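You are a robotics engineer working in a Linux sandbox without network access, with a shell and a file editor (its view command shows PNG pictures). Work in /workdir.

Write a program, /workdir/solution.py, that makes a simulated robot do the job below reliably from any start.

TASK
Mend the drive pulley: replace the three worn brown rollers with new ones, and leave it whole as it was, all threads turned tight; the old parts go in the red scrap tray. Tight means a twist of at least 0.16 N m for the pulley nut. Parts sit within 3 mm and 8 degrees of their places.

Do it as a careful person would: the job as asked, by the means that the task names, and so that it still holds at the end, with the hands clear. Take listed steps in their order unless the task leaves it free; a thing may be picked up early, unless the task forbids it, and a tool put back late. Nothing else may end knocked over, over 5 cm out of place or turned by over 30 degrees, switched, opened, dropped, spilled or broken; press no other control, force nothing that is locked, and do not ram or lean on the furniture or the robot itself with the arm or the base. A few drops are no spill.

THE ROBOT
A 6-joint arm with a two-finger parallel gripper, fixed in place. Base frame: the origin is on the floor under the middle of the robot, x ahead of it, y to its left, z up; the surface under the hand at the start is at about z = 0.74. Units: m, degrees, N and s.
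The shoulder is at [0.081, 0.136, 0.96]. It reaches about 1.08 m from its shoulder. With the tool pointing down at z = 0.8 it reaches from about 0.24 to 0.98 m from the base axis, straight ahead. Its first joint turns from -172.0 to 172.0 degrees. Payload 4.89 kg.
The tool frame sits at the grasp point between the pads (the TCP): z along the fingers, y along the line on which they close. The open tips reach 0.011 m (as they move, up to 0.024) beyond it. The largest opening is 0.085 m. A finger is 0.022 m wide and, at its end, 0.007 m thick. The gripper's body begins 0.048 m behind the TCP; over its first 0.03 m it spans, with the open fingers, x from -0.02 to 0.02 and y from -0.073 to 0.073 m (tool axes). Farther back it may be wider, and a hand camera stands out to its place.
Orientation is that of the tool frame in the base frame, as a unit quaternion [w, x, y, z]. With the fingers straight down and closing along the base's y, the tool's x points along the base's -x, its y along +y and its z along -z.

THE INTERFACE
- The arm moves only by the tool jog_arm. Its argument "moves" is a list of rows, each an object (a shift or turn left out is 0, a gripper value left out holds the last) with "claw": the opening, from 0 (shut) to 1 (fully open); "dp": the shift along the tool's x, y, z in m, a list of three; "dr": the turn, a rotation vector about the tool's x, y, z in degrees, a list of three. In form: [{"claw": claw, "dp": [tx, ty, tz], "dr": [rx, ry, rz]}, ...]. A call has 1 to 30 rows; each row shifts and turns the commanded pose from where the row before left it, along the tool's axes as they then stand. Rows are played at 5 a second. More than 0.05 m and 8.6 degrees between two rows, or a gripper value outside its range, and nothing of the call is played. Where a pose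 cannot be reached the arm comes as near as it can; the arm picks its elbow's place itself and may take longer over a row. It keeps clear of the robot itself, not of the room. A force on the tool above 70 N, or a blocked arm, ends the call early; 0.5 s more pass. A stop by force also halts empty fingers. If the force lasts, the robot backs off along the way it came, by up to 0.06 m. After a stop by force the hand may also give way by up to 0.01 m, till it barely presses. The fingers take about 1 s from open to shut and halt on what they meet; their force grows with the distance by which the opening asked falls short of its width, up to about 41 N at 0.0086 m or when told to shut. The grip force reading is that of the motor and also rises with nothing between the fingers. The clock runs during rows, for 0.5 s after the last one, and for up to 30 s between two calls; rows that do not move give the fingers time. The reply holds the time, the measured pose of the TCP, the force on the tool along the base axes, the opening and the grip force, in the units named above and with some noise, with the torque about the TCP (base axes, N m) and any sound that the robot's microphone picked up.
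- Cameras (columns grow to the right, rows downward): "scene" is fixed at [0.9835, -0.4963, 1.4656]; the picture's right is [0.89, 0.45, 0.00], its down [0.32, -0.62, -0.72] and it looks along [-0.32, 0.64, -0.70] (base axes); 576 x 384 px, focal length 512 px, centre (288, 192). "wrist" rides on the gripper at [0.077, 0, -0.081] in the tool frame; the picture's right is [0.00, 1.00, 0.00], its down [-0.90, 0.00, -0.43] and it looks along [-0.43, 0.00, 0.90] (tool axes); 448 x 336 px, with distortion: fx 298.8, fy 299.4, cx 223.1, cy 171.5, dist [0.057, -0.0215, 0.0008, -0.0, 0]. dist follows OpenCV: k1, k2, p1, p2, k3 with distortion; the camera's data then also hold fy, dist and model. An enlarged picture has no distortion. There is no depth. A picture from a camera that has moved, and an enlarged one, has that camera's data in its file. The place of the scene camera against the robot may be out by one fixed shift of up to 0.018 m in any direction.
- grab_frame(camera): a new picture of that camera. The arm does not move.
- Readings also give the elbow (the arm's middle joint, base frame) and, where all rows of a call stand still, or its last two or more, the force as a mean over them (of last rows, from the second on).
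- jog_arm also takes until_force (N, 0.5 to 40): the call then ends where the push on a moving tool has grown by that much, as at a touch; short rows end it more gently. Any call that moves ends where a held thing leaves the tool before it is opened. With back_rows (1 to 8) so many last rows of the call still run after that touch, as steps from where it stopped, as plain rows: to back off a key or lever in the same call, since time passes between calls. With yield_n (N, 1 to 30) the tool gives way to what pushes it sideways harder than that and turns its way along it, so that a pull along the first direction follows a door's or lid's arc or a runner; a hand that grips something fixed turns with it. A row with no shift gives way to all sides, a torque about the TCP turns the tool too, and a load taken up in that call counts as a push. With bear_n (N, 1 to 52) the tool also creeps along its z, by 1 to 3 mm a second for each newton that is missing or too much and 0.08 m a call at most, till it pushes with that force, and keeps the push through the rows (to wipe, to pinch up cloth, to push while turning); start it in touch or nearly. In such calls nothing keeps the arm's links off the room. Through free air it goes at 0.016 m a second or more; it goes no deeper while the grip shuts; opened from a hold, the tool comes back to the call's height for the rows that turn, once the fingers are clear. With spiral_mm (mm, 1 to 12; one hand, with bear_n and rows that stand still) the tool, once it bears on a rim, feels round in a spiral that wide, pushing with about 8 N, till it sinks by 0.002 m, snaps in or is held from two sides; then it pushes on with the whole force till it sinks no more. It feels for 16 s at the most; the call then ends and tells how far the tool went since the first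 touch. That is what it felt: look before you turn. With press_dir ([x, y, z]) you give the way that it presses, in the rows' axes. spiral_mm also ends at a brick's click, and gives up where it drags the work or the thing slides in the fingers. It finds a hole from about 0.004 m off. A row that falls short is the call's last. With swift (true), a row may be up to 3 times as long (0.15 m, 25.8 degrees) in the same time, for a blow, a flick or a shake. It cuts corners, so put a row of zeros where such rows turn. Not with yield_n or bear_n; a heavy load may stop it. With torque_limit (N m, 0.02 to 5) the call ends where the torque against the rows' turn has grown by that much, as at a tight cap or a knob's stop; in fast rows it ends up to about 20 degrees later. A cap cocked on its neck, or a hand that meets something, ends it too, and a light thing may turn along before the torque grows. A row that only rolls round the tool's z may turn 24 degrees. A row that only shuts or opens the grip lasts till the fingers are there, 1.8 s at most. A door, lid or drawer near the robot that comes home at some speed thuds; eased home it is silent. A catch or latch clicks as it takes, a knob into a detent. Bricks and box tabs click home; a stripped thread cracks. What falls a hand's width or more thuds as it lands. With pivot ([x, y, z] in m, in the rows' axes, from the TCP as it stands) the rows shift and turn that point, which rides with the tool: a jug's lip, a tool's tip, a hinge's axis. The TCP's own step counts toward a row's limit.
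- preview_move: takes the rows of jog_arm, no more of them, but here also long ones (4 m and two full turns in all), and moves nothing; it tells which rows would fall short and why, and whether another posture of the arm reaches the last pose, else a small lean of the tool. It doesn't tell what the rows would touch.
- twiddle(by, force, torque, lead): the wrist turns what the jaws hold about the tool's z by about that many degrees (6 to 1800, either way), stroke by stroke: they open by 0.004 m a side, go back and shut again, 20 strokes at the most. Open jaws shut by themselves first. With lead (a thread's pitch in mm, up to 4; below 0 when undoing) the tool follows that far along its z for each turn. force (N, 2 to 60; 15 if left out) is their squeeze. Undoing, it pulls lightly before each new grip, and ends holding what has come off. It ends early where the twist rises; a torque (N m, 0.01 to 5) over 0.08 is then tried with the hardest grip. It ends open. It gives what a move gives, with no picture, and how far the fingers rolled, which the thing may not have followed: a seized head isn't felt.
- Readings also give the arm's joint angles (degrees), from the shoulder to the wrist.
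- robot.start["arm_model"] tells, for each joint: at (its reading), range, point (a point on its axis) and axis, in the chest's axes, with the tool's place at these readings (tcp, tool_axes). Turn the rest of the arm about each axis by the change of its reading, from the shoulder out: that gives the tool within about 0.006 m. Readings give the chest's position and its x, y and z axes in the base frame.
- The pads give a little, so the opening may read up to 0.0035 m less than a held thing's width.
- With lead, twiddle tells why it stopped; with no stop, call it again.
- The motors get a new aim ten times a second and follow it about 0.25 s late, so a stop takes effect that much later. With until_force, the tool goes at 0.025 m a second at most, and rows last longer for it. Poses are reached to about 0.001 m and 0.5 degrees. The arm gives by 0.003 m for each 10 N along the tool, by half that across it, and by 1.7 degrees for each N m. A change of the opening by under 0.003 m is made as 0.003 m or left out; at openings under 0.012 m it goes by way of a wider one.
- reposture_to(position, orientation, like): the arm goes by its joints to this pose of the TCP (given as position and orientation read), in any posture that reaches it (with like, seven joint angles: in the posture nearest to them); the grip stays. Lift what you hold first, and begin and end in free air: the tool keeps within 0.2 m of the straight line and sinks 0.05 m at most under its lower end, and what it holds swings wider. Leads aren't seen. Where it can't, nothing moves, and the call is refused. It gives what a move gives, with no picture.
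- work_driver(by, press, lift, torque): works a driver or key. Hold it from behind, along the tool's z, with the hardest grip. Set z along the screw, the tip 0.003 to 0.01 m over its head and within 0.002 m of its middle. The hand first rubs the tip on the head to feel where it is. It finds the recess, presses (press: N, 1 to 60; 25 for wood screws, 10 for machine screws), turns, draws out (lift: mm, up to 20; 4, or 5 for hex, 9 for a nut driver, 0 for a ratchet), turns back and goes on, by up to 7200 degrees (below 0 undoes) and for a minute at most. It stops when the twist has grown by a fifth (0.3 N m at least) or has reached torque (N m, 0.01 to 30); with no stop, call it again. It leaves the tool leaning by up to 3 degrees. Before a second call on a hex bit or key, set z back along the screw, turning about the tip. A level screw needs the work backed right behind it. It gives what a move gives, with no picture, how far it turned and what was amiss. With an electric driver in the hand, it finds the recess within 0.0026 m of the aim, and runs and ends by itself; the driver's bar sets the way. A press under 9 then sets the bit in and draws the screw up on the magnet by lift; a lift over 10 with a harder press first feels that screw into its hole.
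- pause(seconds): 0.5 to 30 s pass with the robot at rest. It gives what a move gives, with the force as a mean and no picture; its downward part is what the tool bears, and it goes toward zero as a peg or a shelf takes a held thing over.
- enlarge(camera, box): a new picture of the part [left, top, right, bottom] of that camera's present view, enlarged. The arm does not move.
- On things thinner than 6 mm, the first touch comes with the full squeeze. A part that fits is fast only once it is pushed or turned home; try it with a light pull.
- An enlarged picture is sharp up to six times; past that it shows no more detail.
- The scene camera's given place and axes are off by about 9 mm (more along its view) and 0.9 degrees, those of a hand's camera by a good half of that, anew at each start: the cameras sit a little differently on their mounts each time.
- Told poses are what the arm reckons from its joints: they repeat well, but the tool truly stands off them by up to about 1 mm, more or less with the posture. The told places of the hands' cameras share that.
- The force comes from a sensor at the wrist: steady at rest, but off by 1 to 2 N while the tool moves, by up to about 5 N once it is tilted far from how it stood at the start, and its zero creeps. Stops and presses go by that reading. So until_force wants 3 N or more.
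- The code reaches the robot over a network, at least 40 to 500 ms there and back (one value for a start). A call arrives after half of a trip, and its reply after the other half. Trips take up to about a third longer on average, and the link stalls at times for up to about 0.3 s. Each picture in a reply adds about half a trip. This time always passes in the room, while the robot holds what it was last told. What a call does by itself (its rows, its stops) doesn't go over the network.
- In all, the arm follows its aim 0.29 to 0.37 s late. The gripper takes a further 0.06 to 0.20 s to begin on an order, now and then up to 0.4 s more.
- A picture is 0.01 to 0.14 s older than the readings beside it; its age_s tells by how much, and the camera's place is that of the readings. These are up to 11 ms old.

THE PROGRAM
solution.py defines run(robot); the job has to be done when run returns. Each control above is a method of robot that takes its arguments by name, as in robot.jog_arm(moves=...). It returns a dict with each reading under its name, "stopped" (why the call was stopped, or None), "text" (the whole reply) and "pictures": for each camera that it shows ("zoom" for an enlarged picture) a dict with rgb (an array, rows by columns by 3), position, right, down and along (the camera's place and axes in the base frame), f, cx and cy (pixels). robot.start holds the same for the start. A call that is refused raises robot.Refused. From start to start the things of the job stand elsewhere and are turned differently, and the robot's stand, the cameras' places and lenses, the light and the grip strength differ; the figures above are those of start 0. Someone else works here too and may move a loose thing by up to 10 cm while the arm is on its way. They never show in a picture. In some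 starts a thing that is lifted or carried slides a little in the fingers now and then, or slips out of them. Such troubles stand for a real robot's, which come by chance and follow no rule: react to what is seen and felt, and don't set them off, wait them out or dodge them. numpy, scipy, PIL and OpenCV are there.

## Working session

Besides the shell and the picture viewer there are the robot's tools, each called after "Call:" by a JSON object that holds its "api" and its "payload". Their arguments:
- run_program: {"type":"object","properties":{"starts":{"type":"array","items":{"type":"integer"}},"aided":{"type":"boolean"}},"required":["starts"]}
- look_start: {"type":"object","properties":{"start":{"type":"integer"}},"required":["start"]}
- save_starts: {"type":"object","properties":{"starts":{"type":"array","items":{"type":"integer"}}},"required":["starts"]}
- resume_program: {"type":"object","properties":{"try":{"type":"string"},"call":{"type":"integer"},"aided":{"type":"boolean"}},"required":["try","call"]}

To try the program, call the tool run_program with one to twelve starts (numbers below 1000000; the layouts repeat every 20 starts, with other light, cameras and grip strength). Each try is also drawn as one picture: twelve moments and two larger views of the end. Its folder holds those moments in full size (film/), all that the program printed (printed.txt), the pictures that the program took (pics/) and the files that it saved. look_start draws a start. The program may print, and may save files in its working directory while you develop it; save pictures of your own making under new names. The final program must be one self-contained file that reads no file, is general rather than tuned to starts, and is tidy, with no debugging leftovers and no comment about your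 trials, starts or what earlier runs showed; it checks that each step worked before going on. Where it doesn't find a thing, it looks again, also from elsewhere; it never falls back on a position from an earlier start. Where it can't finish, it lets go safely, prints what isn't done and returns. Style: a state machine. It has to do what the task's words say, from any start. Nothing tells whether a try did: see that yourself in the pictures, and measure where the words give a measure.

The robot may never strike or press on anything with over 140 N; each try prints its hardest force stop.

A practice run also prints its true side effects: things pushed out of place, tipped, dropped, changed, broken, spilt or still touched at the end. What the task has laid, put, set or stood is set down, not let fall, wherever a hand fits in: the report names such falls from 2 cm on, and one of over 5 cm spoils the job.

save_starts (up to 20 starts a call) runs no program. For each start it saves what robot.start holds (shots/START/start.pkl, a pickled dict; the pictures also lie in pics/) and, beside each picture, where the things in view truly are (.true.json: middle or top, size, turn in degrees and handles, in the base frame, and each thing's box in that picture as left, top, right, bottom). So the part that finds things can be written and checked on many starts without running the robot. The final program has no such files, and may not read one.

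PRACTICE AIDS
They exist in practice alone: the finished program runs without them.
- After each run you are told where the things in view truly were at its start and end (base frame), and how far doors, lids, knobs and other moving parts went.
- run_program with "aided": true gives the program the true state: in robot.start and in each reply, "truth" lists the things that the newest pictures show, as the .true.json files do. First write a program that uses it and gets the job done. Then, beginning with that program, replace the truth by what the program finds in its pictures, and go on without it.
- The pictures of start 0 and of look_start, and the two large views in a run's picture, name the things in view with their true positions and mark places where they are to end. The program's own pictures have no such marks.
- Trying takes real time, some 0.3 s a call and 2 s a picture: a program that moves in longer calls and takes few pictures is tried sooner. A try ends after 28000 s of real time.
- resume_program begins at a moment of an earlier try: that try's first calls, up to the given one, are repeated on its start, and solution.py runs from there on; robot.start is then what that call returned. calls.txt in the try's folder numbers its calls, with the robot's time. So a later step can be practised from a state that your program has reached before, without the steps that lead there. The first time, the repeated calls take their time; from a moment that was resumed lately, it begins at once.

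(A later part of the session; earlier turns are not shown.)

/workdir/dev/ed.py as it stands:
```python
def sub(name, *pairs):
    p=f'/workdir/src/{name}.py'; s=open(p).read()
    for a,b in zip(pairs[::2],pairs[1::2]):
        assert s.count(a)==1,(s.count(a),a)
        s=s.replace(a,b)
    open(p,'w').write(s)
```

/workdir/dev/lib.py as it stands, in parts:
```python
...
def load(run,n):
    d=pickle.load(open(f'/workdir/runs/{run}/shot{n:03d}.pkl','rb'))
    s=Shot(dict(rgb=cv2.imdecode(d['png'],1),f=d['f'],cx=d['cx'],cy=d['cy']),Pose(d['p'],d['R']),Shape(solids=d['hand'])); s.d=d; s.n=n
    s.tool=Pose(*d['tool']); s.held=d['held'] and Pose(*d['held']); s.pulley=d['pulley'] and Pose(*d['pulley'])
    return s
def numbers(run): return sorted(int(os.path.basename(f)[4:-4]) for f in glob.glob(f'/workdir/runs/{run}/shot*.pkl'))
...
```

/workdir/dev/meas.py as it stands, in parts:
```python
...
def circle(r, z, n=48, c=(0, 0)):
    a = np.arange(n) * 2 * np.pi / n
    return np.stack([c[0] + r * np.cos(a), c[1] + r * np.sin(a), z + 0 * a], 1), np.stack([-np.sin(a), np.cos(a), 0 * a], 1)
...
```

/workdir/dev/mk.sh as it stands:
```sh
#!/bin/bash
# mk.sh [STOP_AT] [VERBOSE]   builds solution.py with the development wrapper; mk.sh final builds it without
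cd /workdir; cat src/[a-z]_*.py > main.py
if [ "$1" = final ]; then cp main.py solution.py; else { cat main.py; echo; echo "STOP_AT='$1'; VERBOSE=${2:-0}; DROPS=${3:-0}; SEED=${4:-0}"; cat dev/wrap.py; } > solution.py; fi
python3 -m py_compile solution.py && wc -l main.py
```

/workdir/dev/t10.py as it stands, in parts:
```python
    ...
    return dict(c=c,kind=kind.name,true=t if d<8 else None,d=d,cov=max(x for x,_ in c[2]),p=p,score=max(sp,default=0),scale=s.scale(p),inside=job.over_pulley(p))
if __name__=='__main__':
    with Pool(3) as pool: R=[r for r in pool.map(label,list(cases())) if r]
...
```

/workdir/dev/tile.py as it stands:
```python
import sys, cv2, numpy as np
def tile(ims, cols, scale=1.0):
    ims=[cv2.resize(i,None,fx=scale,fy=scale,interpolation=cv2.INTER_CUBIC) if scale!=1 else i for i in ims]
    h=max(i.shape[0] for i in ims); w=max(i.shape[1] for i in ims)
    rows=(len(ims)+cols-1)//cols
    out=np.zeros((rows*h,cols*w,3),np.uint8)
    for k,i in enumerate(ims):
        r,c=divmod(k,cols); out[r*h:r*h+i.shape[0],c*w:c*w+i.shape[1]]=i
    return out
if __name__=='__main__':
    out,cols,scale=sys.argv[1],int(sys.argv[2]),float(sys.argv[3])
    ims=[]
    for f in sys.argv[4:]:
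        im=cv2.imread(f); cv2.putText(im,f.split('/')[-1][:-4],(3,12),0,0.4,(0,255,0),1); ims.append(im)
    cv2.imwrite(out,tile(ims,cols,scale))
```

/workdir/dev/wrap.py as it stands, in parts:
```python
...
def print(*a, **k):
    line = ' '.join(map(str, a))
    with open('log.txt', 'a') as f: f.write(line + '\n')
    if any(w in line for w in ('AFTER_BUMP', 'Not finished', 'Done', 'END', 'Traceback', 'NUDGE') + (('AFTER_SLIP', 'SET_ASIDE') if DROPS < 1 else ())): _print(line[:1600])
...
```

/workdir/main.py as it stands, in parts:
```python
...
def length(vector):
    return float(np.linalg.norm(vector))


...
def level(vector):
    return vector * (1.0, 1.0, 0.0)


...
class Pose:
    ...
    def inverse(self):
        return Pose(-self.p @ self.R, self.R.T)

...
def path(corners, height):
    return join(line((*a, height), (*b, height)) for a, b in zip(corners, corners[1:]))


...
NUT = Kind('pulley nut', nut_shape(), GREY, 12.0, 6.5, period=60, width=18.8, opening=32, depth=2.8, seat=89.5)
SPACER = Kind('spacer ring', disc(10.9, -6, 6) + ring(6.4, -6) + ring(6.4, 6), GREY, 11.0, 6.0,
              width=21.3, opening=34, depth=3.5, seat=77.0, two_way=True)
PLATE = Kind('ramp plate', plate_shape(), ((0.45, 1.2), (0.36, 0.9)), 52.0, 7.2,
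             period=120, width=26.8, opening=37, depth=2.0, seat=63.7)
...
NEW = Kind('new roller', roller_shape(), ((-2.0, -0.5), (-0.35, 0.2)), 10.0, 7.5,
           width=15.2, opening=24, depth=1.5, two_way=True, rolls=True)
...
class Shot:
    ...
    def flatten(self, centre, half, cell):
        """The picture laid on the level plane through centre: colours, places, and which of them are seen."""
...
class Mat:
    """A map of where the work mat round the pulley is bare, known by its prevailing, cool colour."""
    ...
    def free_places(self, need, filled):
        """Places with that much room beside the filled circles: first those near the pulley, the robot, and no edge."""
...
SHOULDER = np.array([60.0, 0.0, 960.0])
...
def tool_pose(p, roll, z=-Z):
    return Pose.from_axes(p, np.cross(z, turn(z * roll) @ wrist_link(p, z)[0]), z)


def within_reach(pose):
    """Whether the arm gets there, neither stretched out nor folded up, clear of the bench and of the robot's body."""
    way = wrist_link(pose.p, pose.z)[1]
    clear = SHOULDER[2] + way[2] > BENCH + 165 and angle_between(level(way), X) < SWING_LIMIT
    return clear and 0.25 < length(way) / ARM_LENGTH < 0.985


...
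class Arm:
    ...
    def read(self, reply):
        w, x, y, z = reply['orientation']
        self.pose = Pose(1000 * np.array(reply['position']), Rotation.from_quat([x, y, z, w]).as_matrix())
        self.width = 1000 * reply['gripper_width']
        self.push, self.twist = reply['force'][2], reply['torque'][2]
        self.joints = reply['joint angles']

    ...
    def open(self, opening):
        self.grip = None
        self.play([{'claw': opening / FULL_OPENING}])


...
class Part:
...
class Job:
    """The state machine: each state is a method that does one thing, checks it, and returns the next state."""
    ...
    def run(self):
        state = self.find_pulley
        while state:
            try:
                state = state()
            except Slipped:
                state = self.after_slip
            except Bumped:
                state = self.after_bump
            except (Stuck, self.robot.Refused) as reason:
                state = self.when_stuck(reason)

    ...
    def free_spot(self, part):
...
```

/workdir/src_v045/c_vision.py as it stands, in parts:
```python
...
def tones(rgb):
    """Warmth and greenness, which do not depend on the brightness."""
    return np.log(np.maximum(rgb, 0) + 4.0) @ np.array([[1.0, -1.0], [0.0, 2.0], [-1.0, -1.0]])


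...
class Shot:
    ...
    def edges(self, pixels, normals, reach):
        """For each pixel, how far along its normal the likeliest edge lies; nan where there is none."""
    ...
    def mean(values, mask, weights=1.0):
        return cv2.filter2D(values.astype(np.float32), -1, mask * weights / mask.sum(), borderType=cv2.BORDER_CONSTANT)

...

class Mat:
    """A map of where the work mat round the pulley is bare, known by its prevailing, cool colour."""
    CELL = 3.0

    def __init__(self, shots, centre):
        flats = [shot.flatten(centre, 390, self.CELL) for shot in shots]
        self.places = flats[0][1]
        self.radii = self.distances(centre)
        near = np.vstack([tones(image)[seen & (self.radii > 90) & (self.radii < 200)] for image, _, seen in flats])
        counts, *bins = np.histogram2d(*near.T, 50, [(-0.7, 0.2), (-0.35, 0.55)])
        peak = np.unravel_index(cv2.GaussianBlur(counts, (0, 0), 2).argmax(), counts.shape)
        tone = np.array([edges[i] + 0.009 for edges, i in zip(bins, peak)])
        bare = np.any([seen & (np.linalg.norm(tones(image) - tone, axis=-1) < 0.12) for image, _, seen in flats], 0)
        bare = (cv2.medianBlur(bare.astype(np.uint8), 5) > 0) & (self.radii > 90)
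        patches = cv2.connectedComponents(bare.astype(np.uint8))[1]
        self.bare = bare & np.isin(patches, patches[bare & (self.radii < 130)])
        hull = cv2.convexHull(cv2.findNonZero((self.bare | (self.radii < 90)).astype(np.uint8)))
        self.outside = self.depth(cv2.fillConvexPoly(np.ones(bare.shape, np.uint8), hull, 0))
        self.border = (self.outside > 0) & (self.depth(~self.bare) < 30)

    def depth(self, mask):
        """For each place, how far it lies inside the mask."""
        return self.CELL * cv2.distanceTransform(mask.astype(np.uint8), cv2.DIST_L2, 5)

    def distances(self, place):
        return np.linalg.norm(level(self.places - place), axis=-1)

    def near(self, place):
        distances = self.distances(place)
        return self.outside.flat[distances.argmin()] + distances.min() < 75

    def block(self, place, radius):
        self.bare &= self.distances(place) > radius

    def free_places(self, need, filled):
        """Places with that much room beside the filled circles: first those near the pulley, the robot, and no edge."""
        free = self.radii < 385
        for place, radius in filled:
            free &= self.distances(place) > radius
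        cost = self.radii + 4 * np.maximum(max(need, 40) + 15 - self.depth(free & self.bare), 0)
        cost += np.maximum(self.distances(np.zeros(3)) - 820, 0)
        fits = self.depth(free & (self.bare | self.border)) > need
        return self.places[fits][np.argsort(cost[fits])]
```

View /workdir/dev/o.png

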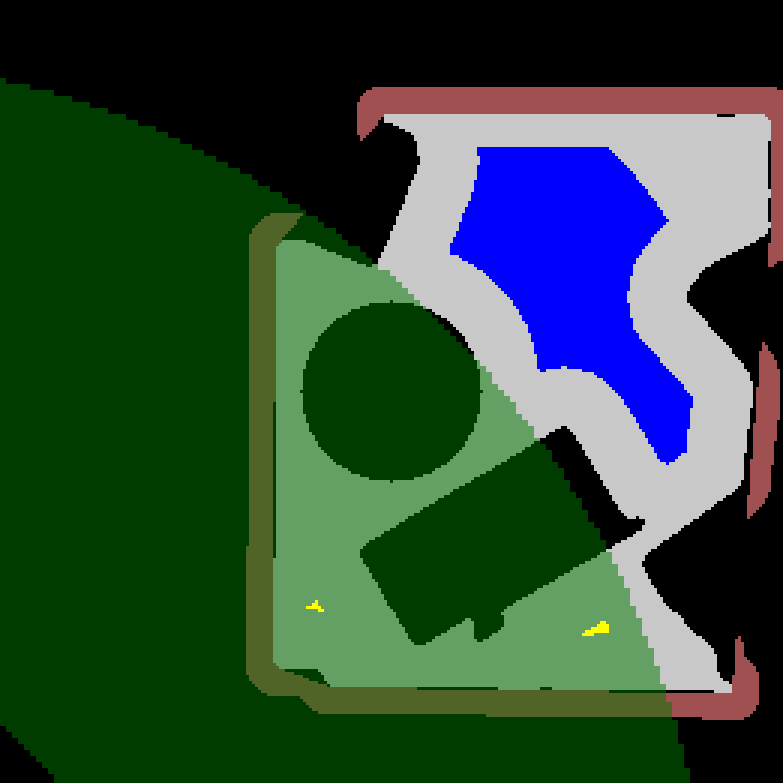

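```bash
cd /workdir/runs; for d in *_start*; do [ -f $d/shot017.pkl ] && [ -f $d/bare.png ] && echo -n "$d "; done; echo; df -h /workdir | tail -1; nproc
```

```text
010_start0 010_start1 010_start17 010_start8 011_start0 012_start0 012_start1 012_start8 014_start2 014_start3 014_start4 014_start5 014_start6 014_start8 015_start4 015_start7 016_start4 016_start7 016_start9 020_start10 020_start11 020_start12 020_start13 020_start14 020_start15 021_start0 021_start15 021_start16 021_start17 021_start19 025_start1 025_start17 025_start38 026_start100 026_start101 026_start102 026_start103 026_start104 026_start105 026_start106 026_start107 026_start108 026_start109 027_start110 027_start111 027_start112 027_start113 027_start114 027_start115 027_start116 027_start117 027_start118 027_start119 028_start20412 028_start31873 028_start47704 028_start58125 028_start66026 028_start71937 028_start83248 028_start99259 029_start120 029_start121 029_start122 029_start123 029_start124 029_start125 032_start120 032_start121 032_start122 032_start123 032_start124 032_start125 034_start200 034_start201 034_start202 034_start203 034_start204 034_start205 034_start206 034_start207 034_start208 034_start209 035_start210 035_start211 035_start212 035_start213 035_start214 035_start215 035_start216 035_start217 038_start218 038_start219 038_start220 038_start221 038_start222 038_start223 038_start224 038_start225 044_start62707 048_start84924 
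/dev/vda        252G  5.7G   76G   8% /
2
```

```bash
cd /workdir/dev; cat > matchk.py <<'E'
from lib import *
def overviews(run):
    N=numbers(run); L=[load(run,n) for n in N[:16]]
    S=[s for s in L if s.d['state']=='survey'][:6]
    late=[s for s in L if s.d['state'] not in ('survey','find_pulley')]
    S=[s for s in S if s.tool.p[2]>1000]
    if late:
        rel=late[0].tool.inverse()*late[0].camera
        for s in S: s.camera=s.tool*rel
    return S,(late or L)[-1 if not late else 0].pulley
def reachmap(m):
    R=np.array([[within_reach(tool_pose(p+Z*60,0)) for p in row[::4]] for row in m.places[::4]])
    return cv2.resize(R.astype(np.uint8),None,fx=4,fy=4,interpolation=0)[:261,:261]>0
if __name__=='__main__':
    runs=sorted(os.path.basename(d) for d in glob.glob('../runs/03[458]_start2[01]?'))
    ims=[]
    for run in runs:
        S,pulley=overviews(run); m=Mat(S,pulley.p); R=reachmap(m)
        flats=[s.flatten(pulley.p,390,3) for s in S]
        im=np.zeros((261,261,3),np.uint8)
        for image,_,seen in flats: im[seen]=image[seen][:,::-1]
        P=m.free_places(PLATE.radius+8,[]); n=0
        I=np.round((P-m.places[0,0])[:,:2]/3).astype(int); ok=R[I[:,1],I[:,0]]
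        im[I[ok,1],I[ok,0]]=(0,255,255)
        cv2.drawContours(im,cv2.findContours(R.astype(np.uint8),cv2.RETR_LIST,cv2.CHAIN_APPROX_NONE)[0],-1,(0,255,0),1)
        cv2.putText(im,f'{run[-3:]} {ok.sum()}',(3,14),0,0.5,(255,255,255),1); ims.append(im); print(run,ok.sum(),end='; ')
    cv2.imwrite('o.png',np.vstack([np.hstack(ims[i:i+5]) for i in range(0,20,5)]))
E
python3 matchk.py
```

```text
034_start200 4001; 034_start201 1043; 034_start202 1065; 034_start203 2536; 034_start204 140; 034_start205 4120; 034_start206 780; 034_start207 2502; 034_start208 1017; 034_start209 1075; 035_start210 3503; 035_start211 3204; 035_start212 3240; 035_start213 174; 035_start214 3769; 035_start215 4214; 035_start216 2279; 035_start217 1636; 038_start218 28; 038_start219 2843; 
```

View /workdir/dev/o.png

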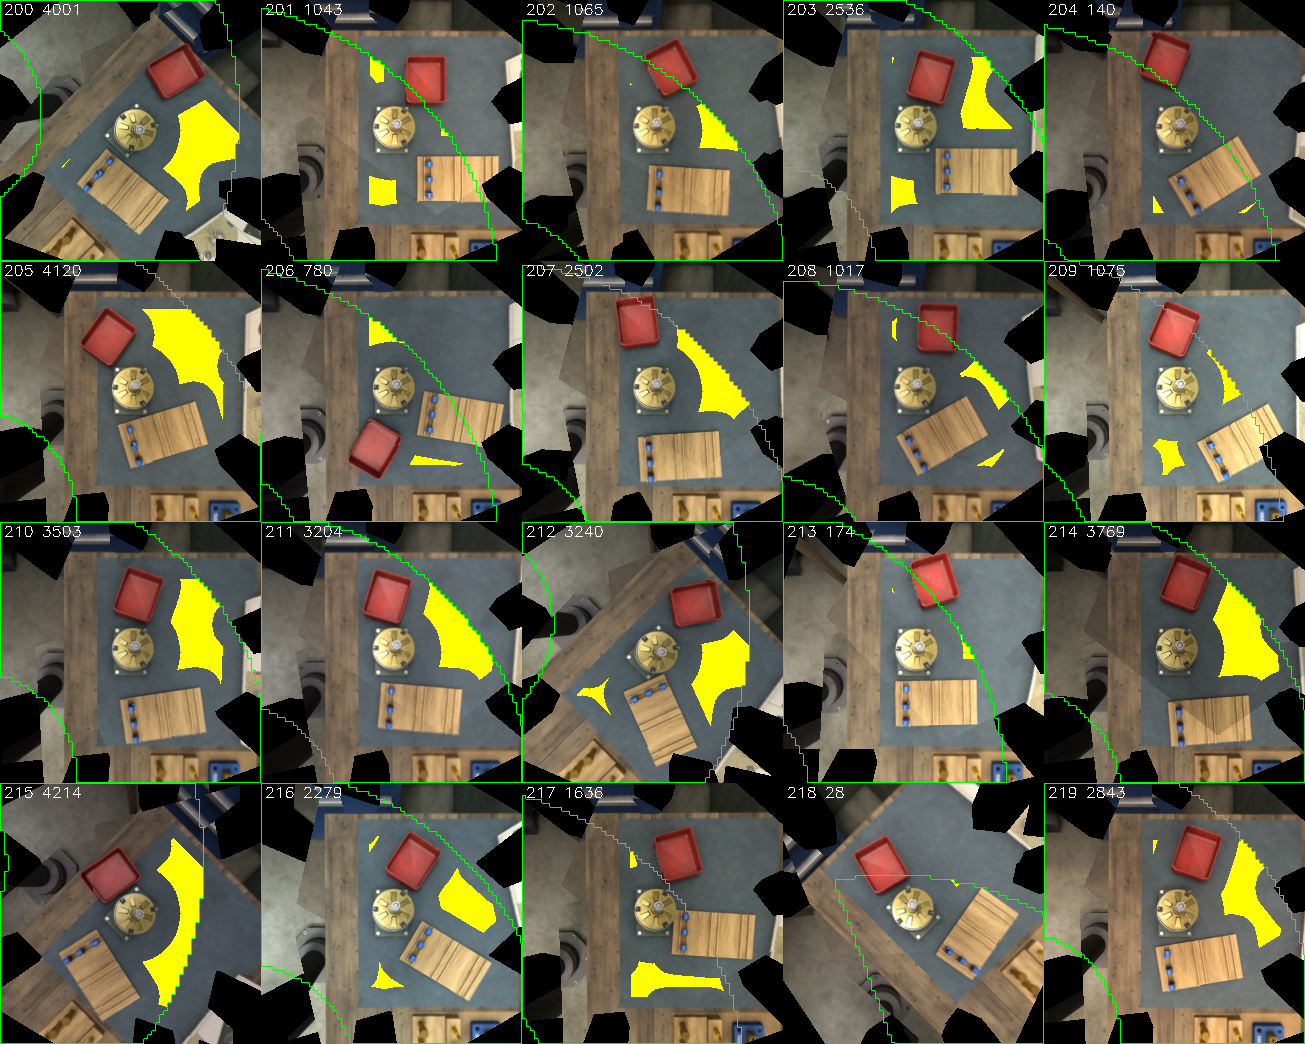

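```bash
cd /workdir/dev; python3 - <<'E'
from ed import sub
old=open('../src/c_vision.py').read()
a=old.index('class Mat:')
new='''class Mat:
    """A map of where the work mat round the pulley and the bench beside it are bare, known by their colours."""
    CELL = 3.0

    def __init__(self, shots, centre):
        self.flats = [shot.flatten(centre, 390, self.CELL) for shot in shots]
        self.places = self.flats[0][1]
        self.radii = self.distances(centre)
        bare = self.plain((self.radii > 90) & (self.radii < 200), (-0.7, 0.2)) & (self.radii > 90)
        patches = cv2.connectedComponents(bare.astype(np.uint8))[1]
        self.bare = bare & np.isin(patches, patches[bare & (self.radii < 130)])
        hull = cv2.convexHull(cv2.findNonZero((self.bare | (self.radii < 90)).astype(np.uint8)))
        self.outside = self.depth(cv2.fillConvexPoly(np.ones(bare.shape, np.uint8), hull, 0))
        self.border = (self.outside > 0) & (self.depth(~self.bare) < 30)
        self.beside = self.plain(self.border, (0.0, 0.9)) & (self.outside > 0) & (self.outside < 95)

    def plain(self, zone, warmths):
        """Where the shots show the colour that prevails in the zone, of the colours within those warmths."""
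        found = np.vstack([tones(image)[seen & zone] for image, _, seen in self.flats])
        counts, *bins = np.histogram2d(*found.T, 50, [warmths, (-0.35, 0.55)])
        peak = np.unravel_index(cv2.GaussianBlur(counts, (0, 0), 2).argmax(), counts.shape)
        tone = np.array([edges[i:i + 2].mean() for edges, i in zip(bins, peak)])
        alike = [seen & (np.linalg.norm(tones(image) - tone, axis=-1) < 0.12) for image, _, seen in self.flats]
        return cv2.medianBlur(np.any(alike, 0).astype(np.uint8), 5) > 0

    def depth(self, mask):
        """For each place, how far it lies inside the mask."""
        return self.CELL * cv2.distanceTransform(mask.astype(np.uint8), cv2.DIST_L2, 5)

    def distances(self, place):
        return np.linalg.norm(level(self.places - place), axis=-1)

    def near(self, place):
        distances = self.distances(place)
        return self.outside.flat[distances.argmin()] + distances.min() < 75

    def block(self, place, radius):
        for zone in self.bare, self.border, self.beside:
            zone &= self.distances(place) > radius

    def free_places(self, need, filled):
        """Places with that much room beside the filled circles: first those near the pulley, the robot, and no edge."""
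        free = self.radii < 385
        for place, radius in filled:
            free &= self.distances(place) > radius
        cost = self.radii + 4 * np.maximum(max(need, 40) + 15 - self.depth(free & self.bare), 0)
        cost += np.maximum(self.distances(np.zeros(3)) - 820, 0) + 4 * self.outside
        cost += 1000 * (self.depth(free & (self.bare | self.border)) <= need)
        fits = self.depth(free & (self.bare | self.border | self.beside)) > need
        return self.places[fits][np.argsort(cost[fits])]
'''
open('../src/c_vision.py','w').write(old[:a]+new)
E
cat > matchk2.py <<'E'
from matchk import *
pat=sys.argv[1]
runs=sorted(os.path.basename(d) for d in glob.glob('../runs/'+pat))[:20]
ims=[]
for run in runs:
    S,pulley=overviews(run); m=Mat(S,pulley.p); R=reachmap(m)
    im=np.zeros((261,261,3),np.uint8)
    for image,_,seen in m.flats: im[seen]=image[seen][:,::-1]
    P=m.free_places(PLATE.radius+8,[]); n=0
    I=np.round((P-m.places[0,0])[:,:2]/3).astype(int); ok=R[I[:,1],I[:,0]]
    cv2.drawContours(im,cv2.findContours(m.beside.astype(np.uint8),cv2.RETR_LIST,cv2.CHAIN_APPROX_NONE)[0],-1,(255,0,255),1)
    first=m.depth((m.radii<385)&(m.bare|m.border))>60
    for (x,y) in I[ok]: im[y,x]=(0,255,255) if first[y,x] else (255,255,0)
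    cv2.drawContours(im,cv2.findContours(R.astype(np.uint8),cv2.RETR_LIST,cv2.CHAIN_APPROX_NONE)[0],-1,(0,255,0),1)
    second=[(x,y) for x,y in I[ok] if not first[y,x]]
    cv2.circle(im,tuple(map(int,I[ok][0])),17,(0,0,255),1)
    if second: cv2.circle(im,tuple(map(int,second[0])),17,(255,255,255),1)
    cv2.putText(im,f'{run[-3:]} {ok.sum()}',(3,14),0,0.5,(255,255,255),1); ims.append(im); print(run,ok.sum(),end='; ')
ims+=[np.zeros_like(ims[0])]*(20-len(ims))
cv2.imwrite('o.png',np.vstack([np.hstack(ims[i:i+5]) for i in range(0,20,5)]))
E
python3 matchk2.py '03[458]_start2[01]?'
```

```text
034_start200 4358; 034_start201 2408; 034_start202 2188; 034_start203 3898; 034_start204 1168; 034_start205 4219; 034_start206 1644; 034_start207 3094; 034_start208 1570; 034_start209 1182; 035_start210 3503; 035_start211 3648; 035_start212 3381; 035_start213 816; 035_start214 4613; 035_start215 4482; 035_start216 2870; 035_start217 2823; 038_start218 1169; 038_start219 3649; 
```

View /workdir/dev/o.png

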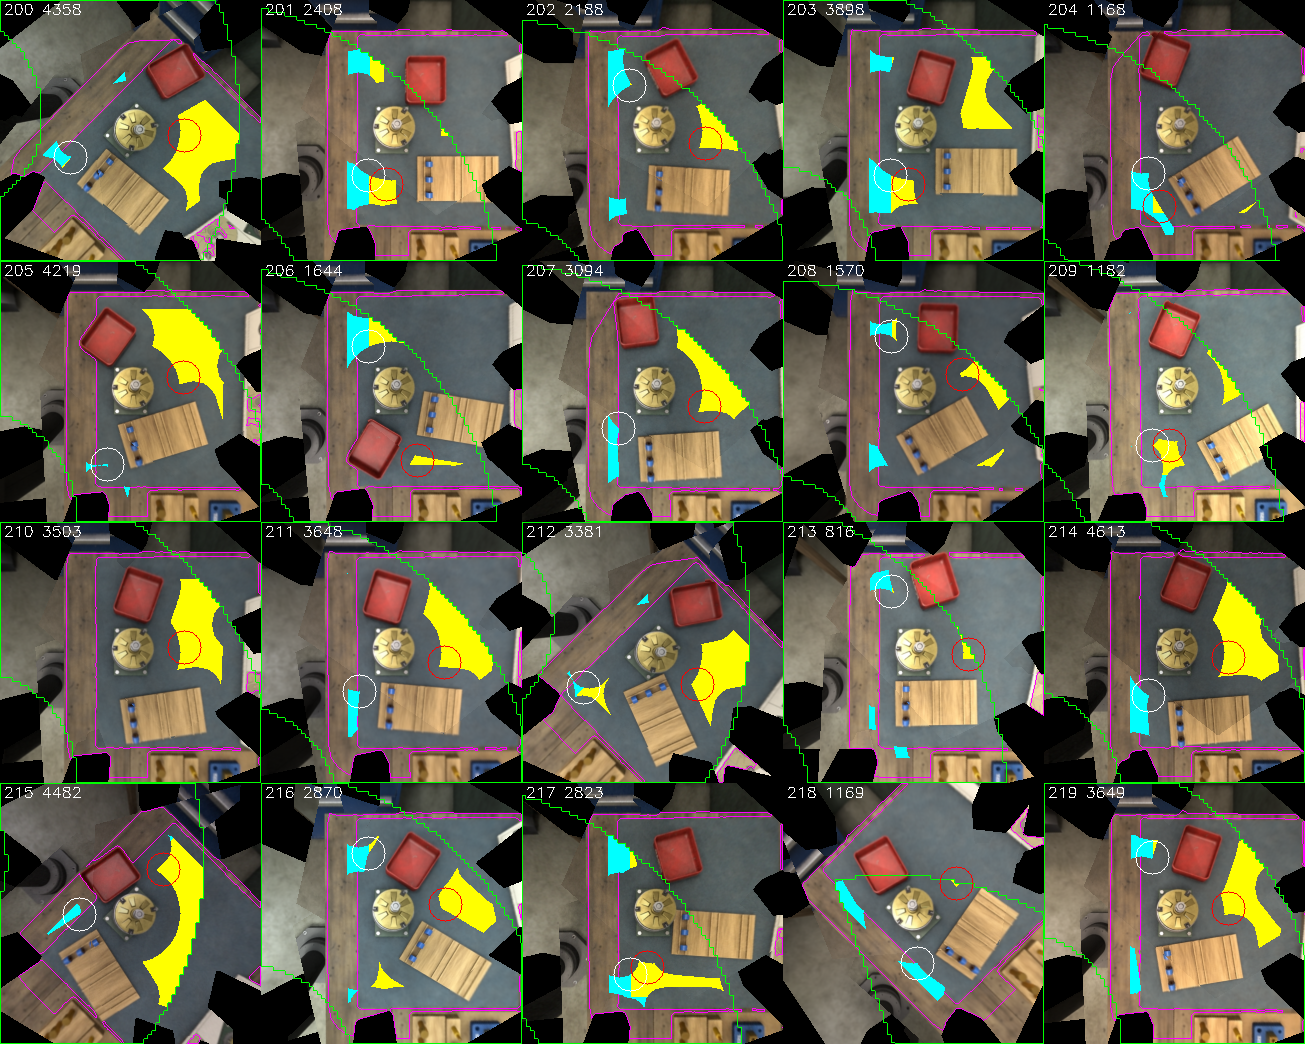

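```bash
cd /workdir/dev; python3 matchk2.py '02[67]_start1[01]?'; python3 - <<'E'
from matchk import *
for run in ['034_start209','034_start204','038_start218','035_start214']:
    S,pulley=overviews(run); m=Mat(S,pulley.p)
    for image,_,seen in m.flats:
        t=tones(image); z=seen&(m.outside>10)&(m.outside<80)&(m.places[...,0]<pulley.p[0]-100)&(abs(m.places[...,1]-pulley.p[1])<150)
        b=seen&m.beside
        print(run, z.sum(), np.percentile(t[z],[10,50,90],axis=0).T.round(2).tolist() if z.any() else '', 'chosen',np.median(t[b],0).round(2))
E
```

```text
026_start100 4284; 026_start101 691; 026_start102 1097; 026_start103 2582; 026_start104 90; 026_start105 4283; 026_start106 786; 026_start107 2577; 026_start108 1983; 026_start109 1600; 027_start110 3250; 027_start111 3110; 027_start112 4157; 027_start113 269; 027_start114 4720; 027_start115 4436; 027_start116 4732; 027_start117 2913; 027_start118 32; 027_start119 2924; 034_start209 2281 [[0.36, 0.4, 0.42], [0.1, 0.12, 0.14]] chosen [0.38 0.11]
034_start209 1599 [[0.35, 0.39, 0.42], [0.09, 0.12, 0.14]] chosen [0.39 0.12]
034_start209 1333 [[0.33, 0.37, 0.4], [0.09, 0.11, 0.13]] chosen [0.36 0.11]
034_start204 2279 [[0.39, 0.42, 0.46], [0.02, 0.05, 0.07]] chosen [0.42 0.04]
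034_start204 1526 [[0.38, 0.42, 0.46], [0.02, 0.05, 0.07]] chosen [0.42 0.04]
034_start204 1417 [[0.37, 0.41, 0.44], [0.01, 0.04, 0.06]] chosen [0.4  0.04]
038_start218 2494 [[0.29, 0.38, 0.4], [-0.0, 0.04, 0.06]] chosen [0.39 0.05]
038_start218 475 [[0.34, 0.38, 0.4], [0.03, 0.05, 0.06]] chosen [0.4  0.06]
038_start218 2630 [[0.3, 0.37, 0.4], [0.02, 0.04, 0.06]] chosen [0.38 0.05]
035_start214 2277 [[0.39, 0.42, 0.45], [0.04, 0.07, 0.09]] chosen [0.41 0.06]
035_start214 1689 [[0.37, 0.42, 0.45], [0.04, 0.06, 0.08]] chosen [0.41 0.06]
035_start214 1418 [[0.37, 0.41, 0.44], [0.04, 0.06, 0.08]] chosen [0.4  0.06]
```

View /workdir/dev/o.png

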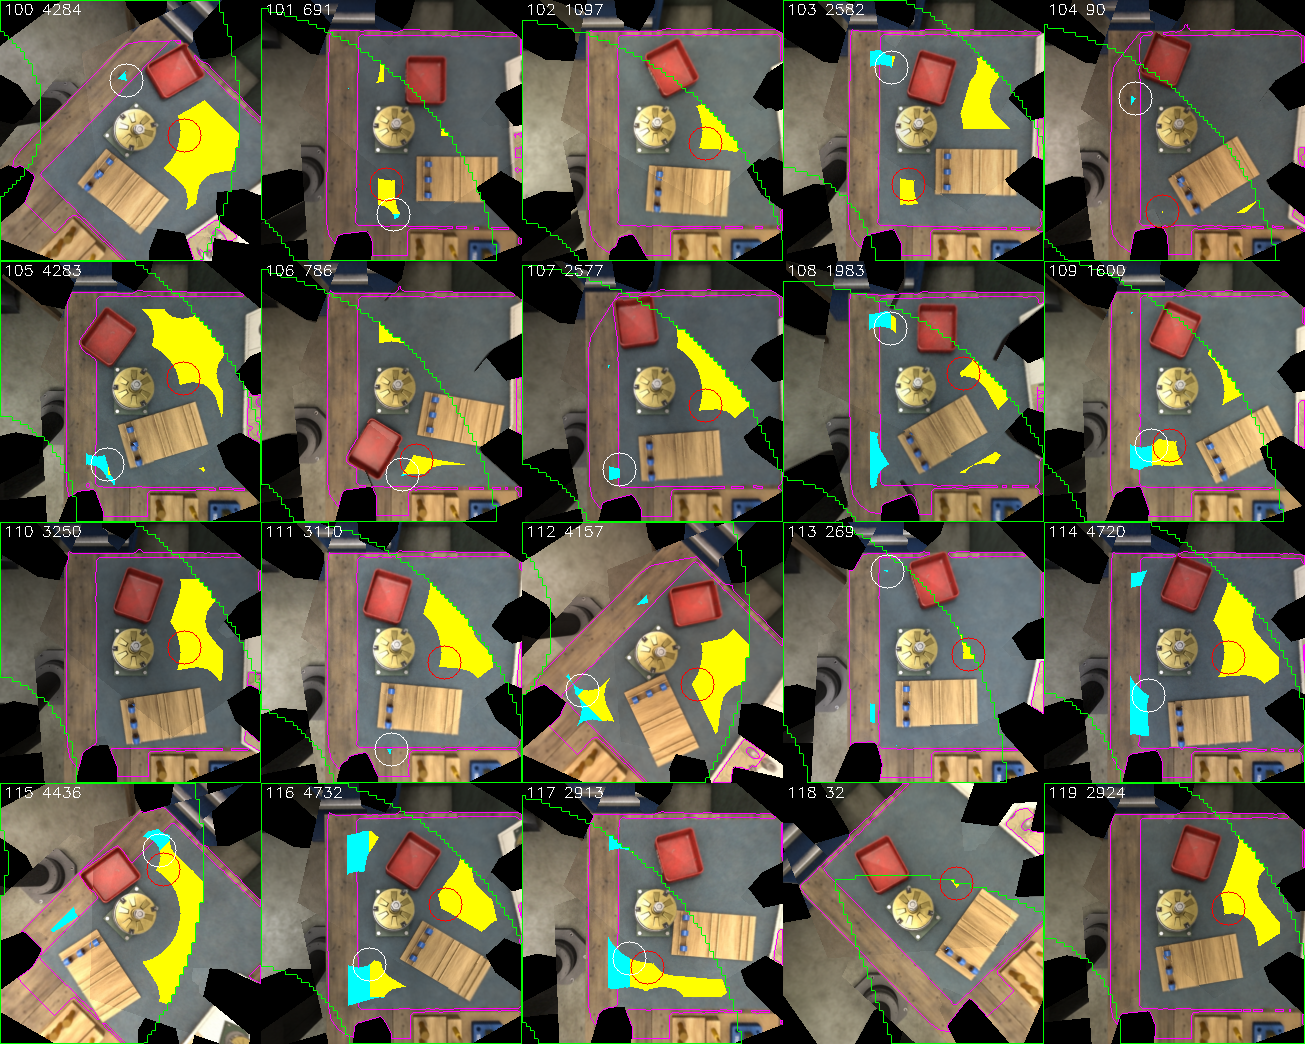

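```bash
cd /workdir/dev; python3 - <<'E'
from matchk import *
ims=[]
for run in ['026_start104','027_start118','026_start101']:
    S,pulley=overviews(run); m=Mat(S,pulley.p)
    ims.append(cv2.resize(((m.bare|m.border|m.beside)*255).astype(np.uint8),None,fx=2,fy=2,interpolation=0))
cv2.imwrite('o.png',np.hstack(ims))
E
```

```text
(no output)
```

View /workdir/dev/o.png

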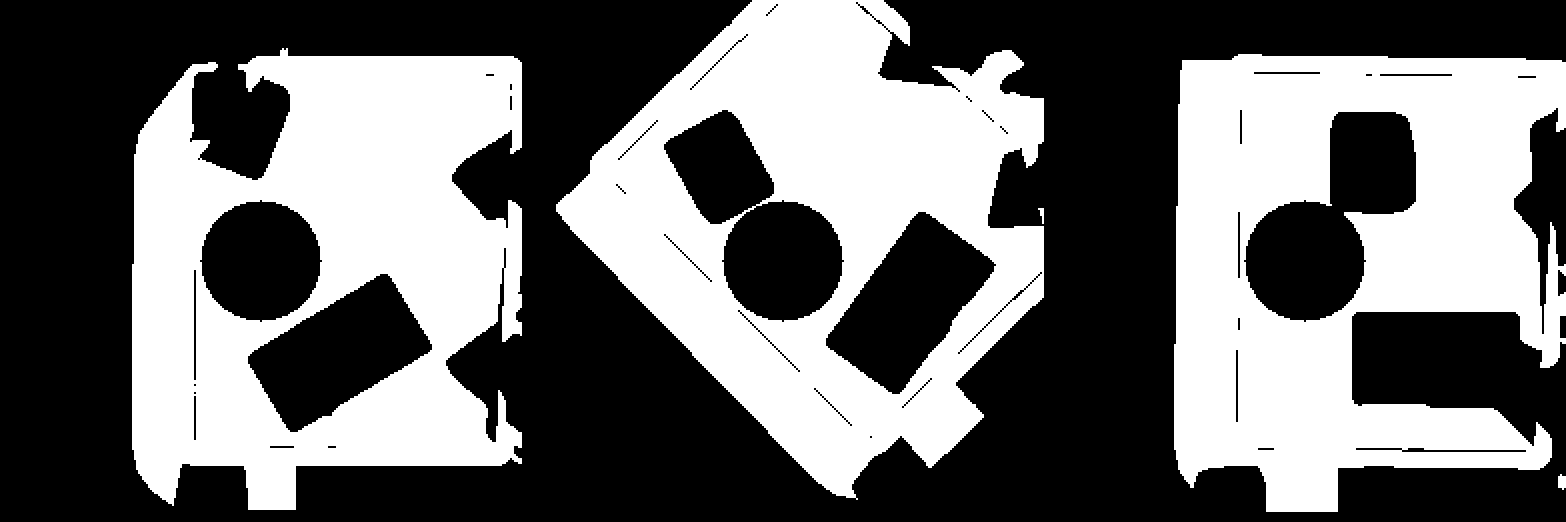

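```bash
cd /workdir/dev; python3 - <<'E'
from ed import sub
sub('c_vision','''        self.outside = self.depth(cv2.fillConvexPoly(np.ones(bare.shape, np.uint8), hull, 0))
        self.border = (self.outside > 0) & (self.depth(~self.bare) < 30)
        self.beside = self.plain(self.border, (0.0, 0.9)) & (self.outside > 0) & (self.outside < 95)
''','''        inside = cv2.fillConvexPoly(np.zeros(bare.shape, np.uint8), hull, 1) > 0
        self.outside, past_edge = self.depth(~inside), self.depth(inside) < 10
        self.border = past_edge & (self.depth(~self.bare) < 30)
        self.beside = past_edge & (self.outside < 95) & self.plain(self.border, (0.0, 0.9))
''')
E
python3 matchk2.py '02[67]_start1[01]?'
```

```text
026_start100 6152; 026_start101 3500; 026_start102 2895; 026_start103 5072; 026_start104 1176; 026_start105 5220; 026_start106 2306; 026_start107 3050; 026_start108 3214; 026_start109 2898; 027_start110 4610; 027_start111 3711; 027_start112 5657; 027_start113 1564; 027_start114 5146; 027_start115 5303; 027_start116 5592; 027_start117 4359; 027_start118 1324; 027_start119 4434; 
```

View /workdir/dev/o.png

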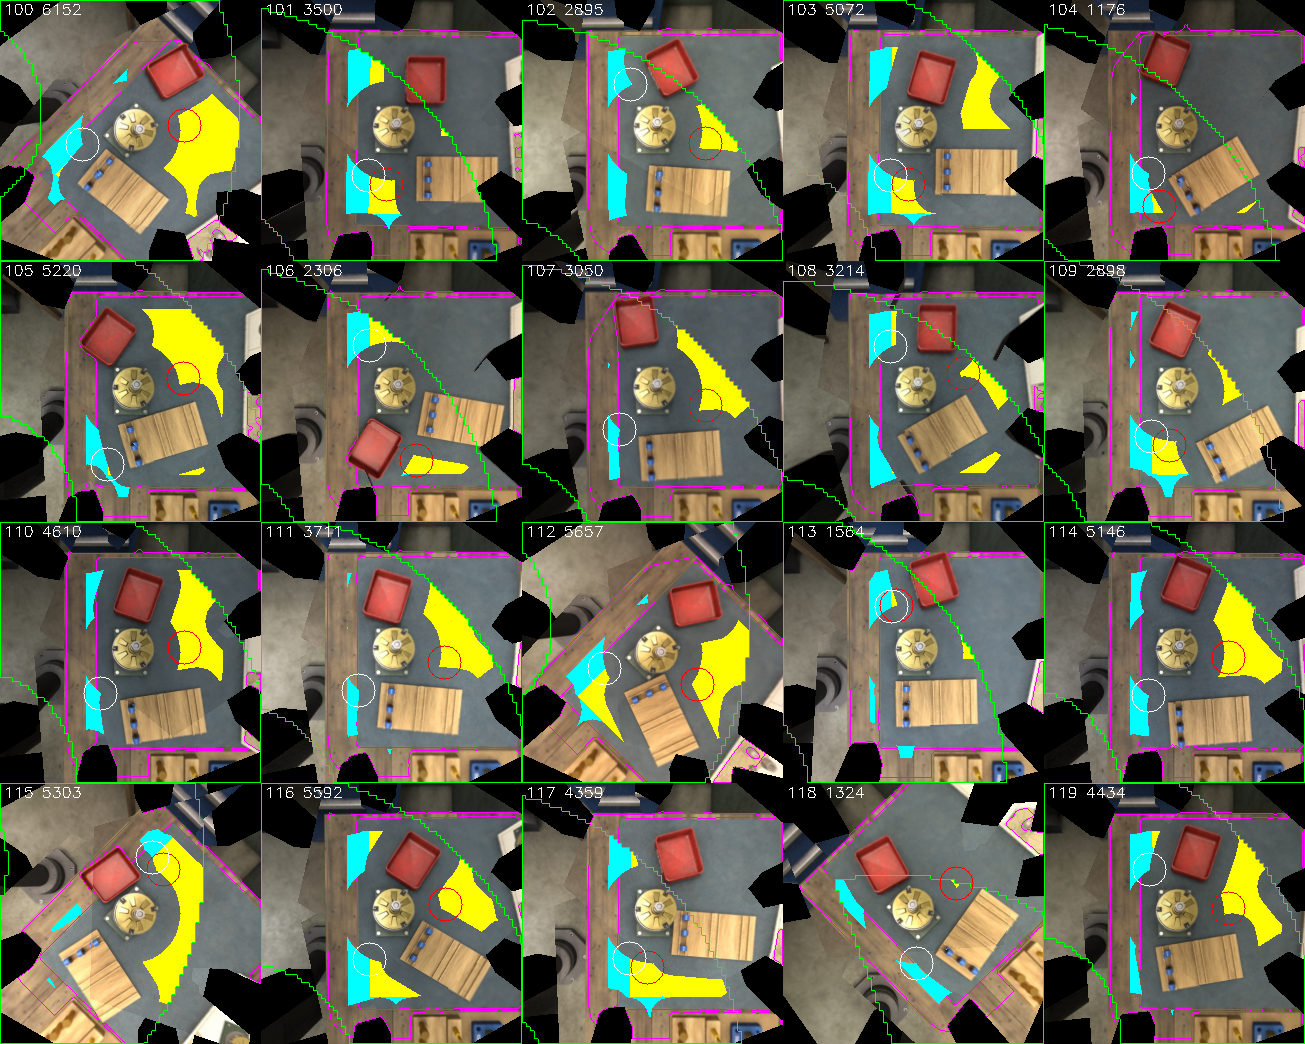

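```bash
cd /workdir/dev; python3 - <<'E'
from ed import sub
sub('c_vision','''    def free_places(self, need, filled):
        """Places with that much room beside the filled circles: first those near the pulley, the robot, and no edge."""
''','''    def free_places(self, need, filled, robot):
        """Places with that much room beside the filled circles: first those near the pulley, the robot, and no edge."""
''')
sub('c_vision','''        cost += np.maximum(self.distances(np.zeros(3)) - 820, 0) + 4 * self.outside
        cost += 1000 * (self.depth(free & (self.bare | self.border)) <= need)
''','''        cost += np.interp(self.distances(robot), (780, 860, 910), (0, 80, 500))
        cost += 4 * self.outside + 150 * (self.depth(free & (self.bare | self.border)) <= need)
''')
sub('e_job','self.mat.free_places(part.kind.radius + 8, filled)','self.mat.free_places(part.kind.radius + 8, filled, SHOULDER)')
E
cat > matchk3.py <<'E'
from matchk import *
from types import SimpleNamespace as NS
pat=sys.argv[1]
runs=sorted(os.path.basename(d) for d in glob.glob('../runs/'+pat))[:20]
ims=[]
for run in runs:
    S,pulley=overviews(run); m=Mat(S,pulley.p); R=reachmap(m)
    im=np.zeros((261,261,3),np.uint8)
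    for image,_,seen in m.flats: im[seen]=image[seen][:,::-1]
    cv2.drawContours(im,cv2.findContours(R.astype(np.uint8),cv2.RETR_LIST,cv2.CHAIN_APPROX_NONE)[0],-1,(0,255,0),1)
    job=NS(mat=m,parts=[Part(k) for k in (PLATE,SPACER,NUT,NEW,NEW)]); out=[]
    for part,col in zip(job.parts,[(0,255,255),(255,255,0),(255,255,255),(255,0,0),(255,0,0)]):
        part.spot=Job.free_spot(job,part); i=np.round((part.spot-m.places[0,0])[:2]/3).astype(int)
        cv2.circle(im,tuple(map(int,i)),int(part.kind.radius/3)+1,col,2); out.append(int(length(level(part.spot-SHOULDER))))
    cv2.putText(im,f'{run[-3:]}',(3,14),0,0.5,(255,255,255),1); ims.append(im); print(run[-3:],out,end='; ')
ims+=[np.zeros_like(ims[0])]*(20-len(ims))
cv2.imwrite('o.png',np.vstack([np.hstack(ims[i:i+5]) for i in range(0,20,5)]))
E
python3 matchk3.py '02[67]_start1[01]?'
```

```text
100 [750, 706, 472, 621, 776]; 101 [673, 852, 670, 805, 764]; 102 [834, 621, 826, 781, 739]; 103 [493, 729, 780, 652, 686]; 104 [639, 696, 730, 705, 849]; 105 [762, 740, 697, 496, 789]; 106 [730, 853, 748, 805, 674]; 107 [802, 589, 852, 741, 852]; 108 [855, 805, 593, 760, 781]; 109 [647, 777, 843, 765, 638]; 110 [752, 496, 654, 788, 731]; 111 [780, 819, 558, 797, 784]; 112 [780, 522, 766, 537, 519]; 113 [809, 653, 859, 815, 632]; 114 [778, 672, 520, 685, 769]; 115 [792, 779, 830, 733, 849]; 116 [780, 524, 696, 525, 518]; 117 [715, 707, 812, 855, 817]; 118 [888, 675, 814, 706, 683]; 119 [753, 655, 705, 498, 614]; 
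```

View /workdir/dev/o.png

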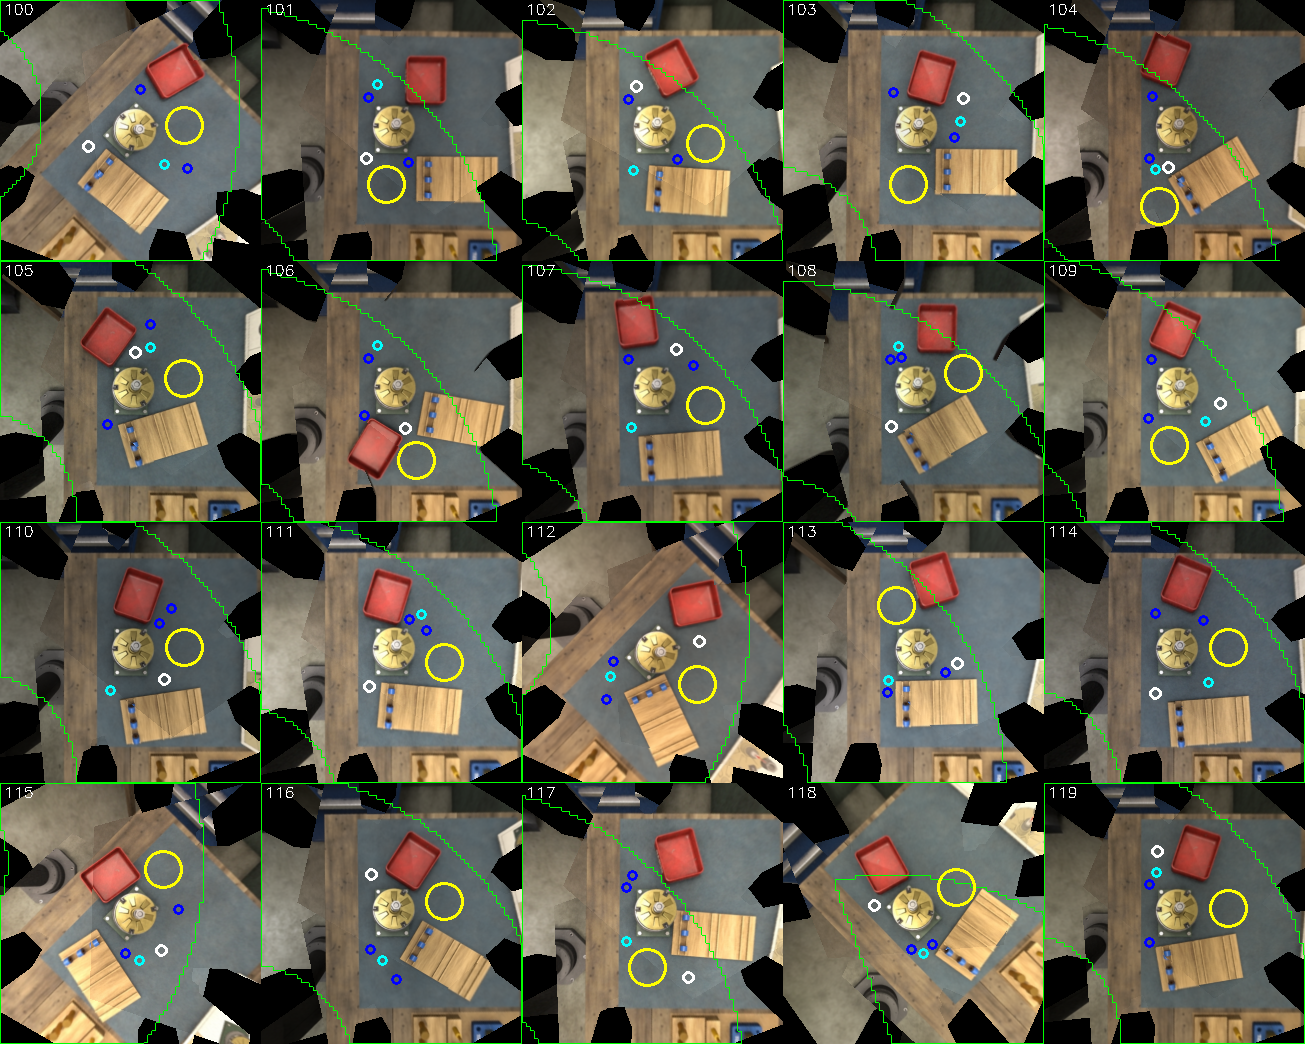

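```bash
cd /workdir/dev; python3 - <<'E'
from ed import sub
sub('c_vision','(780, 860, 910), (0, 80, 500)','(780, 855, 890), (0, 75, 500)')
E
python3 matchk3.py '03[458]_start2[01]?'; cd ..; dev/mk.sh none 1 0 0
```

```text
200 [750, 697, 472, 764, 621]; 201 [673, 853, 668, 766, 805]; 202 [834, 622, 825, 780, 580]; 203 [493, 729, 780, 652, 767]; 204 [639, 695, 732, 704, 849]; 205 [765, 741, 698, 496, 789]; 206 [733, 847, 748, 801, 674]; 207 [797, 589, 852, 852, 690]; 208 [850, 805, 595, 759, 781]; 209 [647, 777, 843, 763, 639]; 210 [737, 768, 495, 634, 728]; 211 [780, 819, 555, 795, 786]; 212 [779, 521, 765, 535, 514]; 213 [813, 651, 854, 816, 633]; 214 [779, 673, 521, 682, 768]; 215 [793, 780, 831, 733, 850]; 216 [780, 522, 696, 523, 521]; 217 [715, 708, 811, 850, 812]; 218 [643, 808, 786, 852, 775]; 219 [752, 654, 711, 497, 613]; 1678 main.py
```

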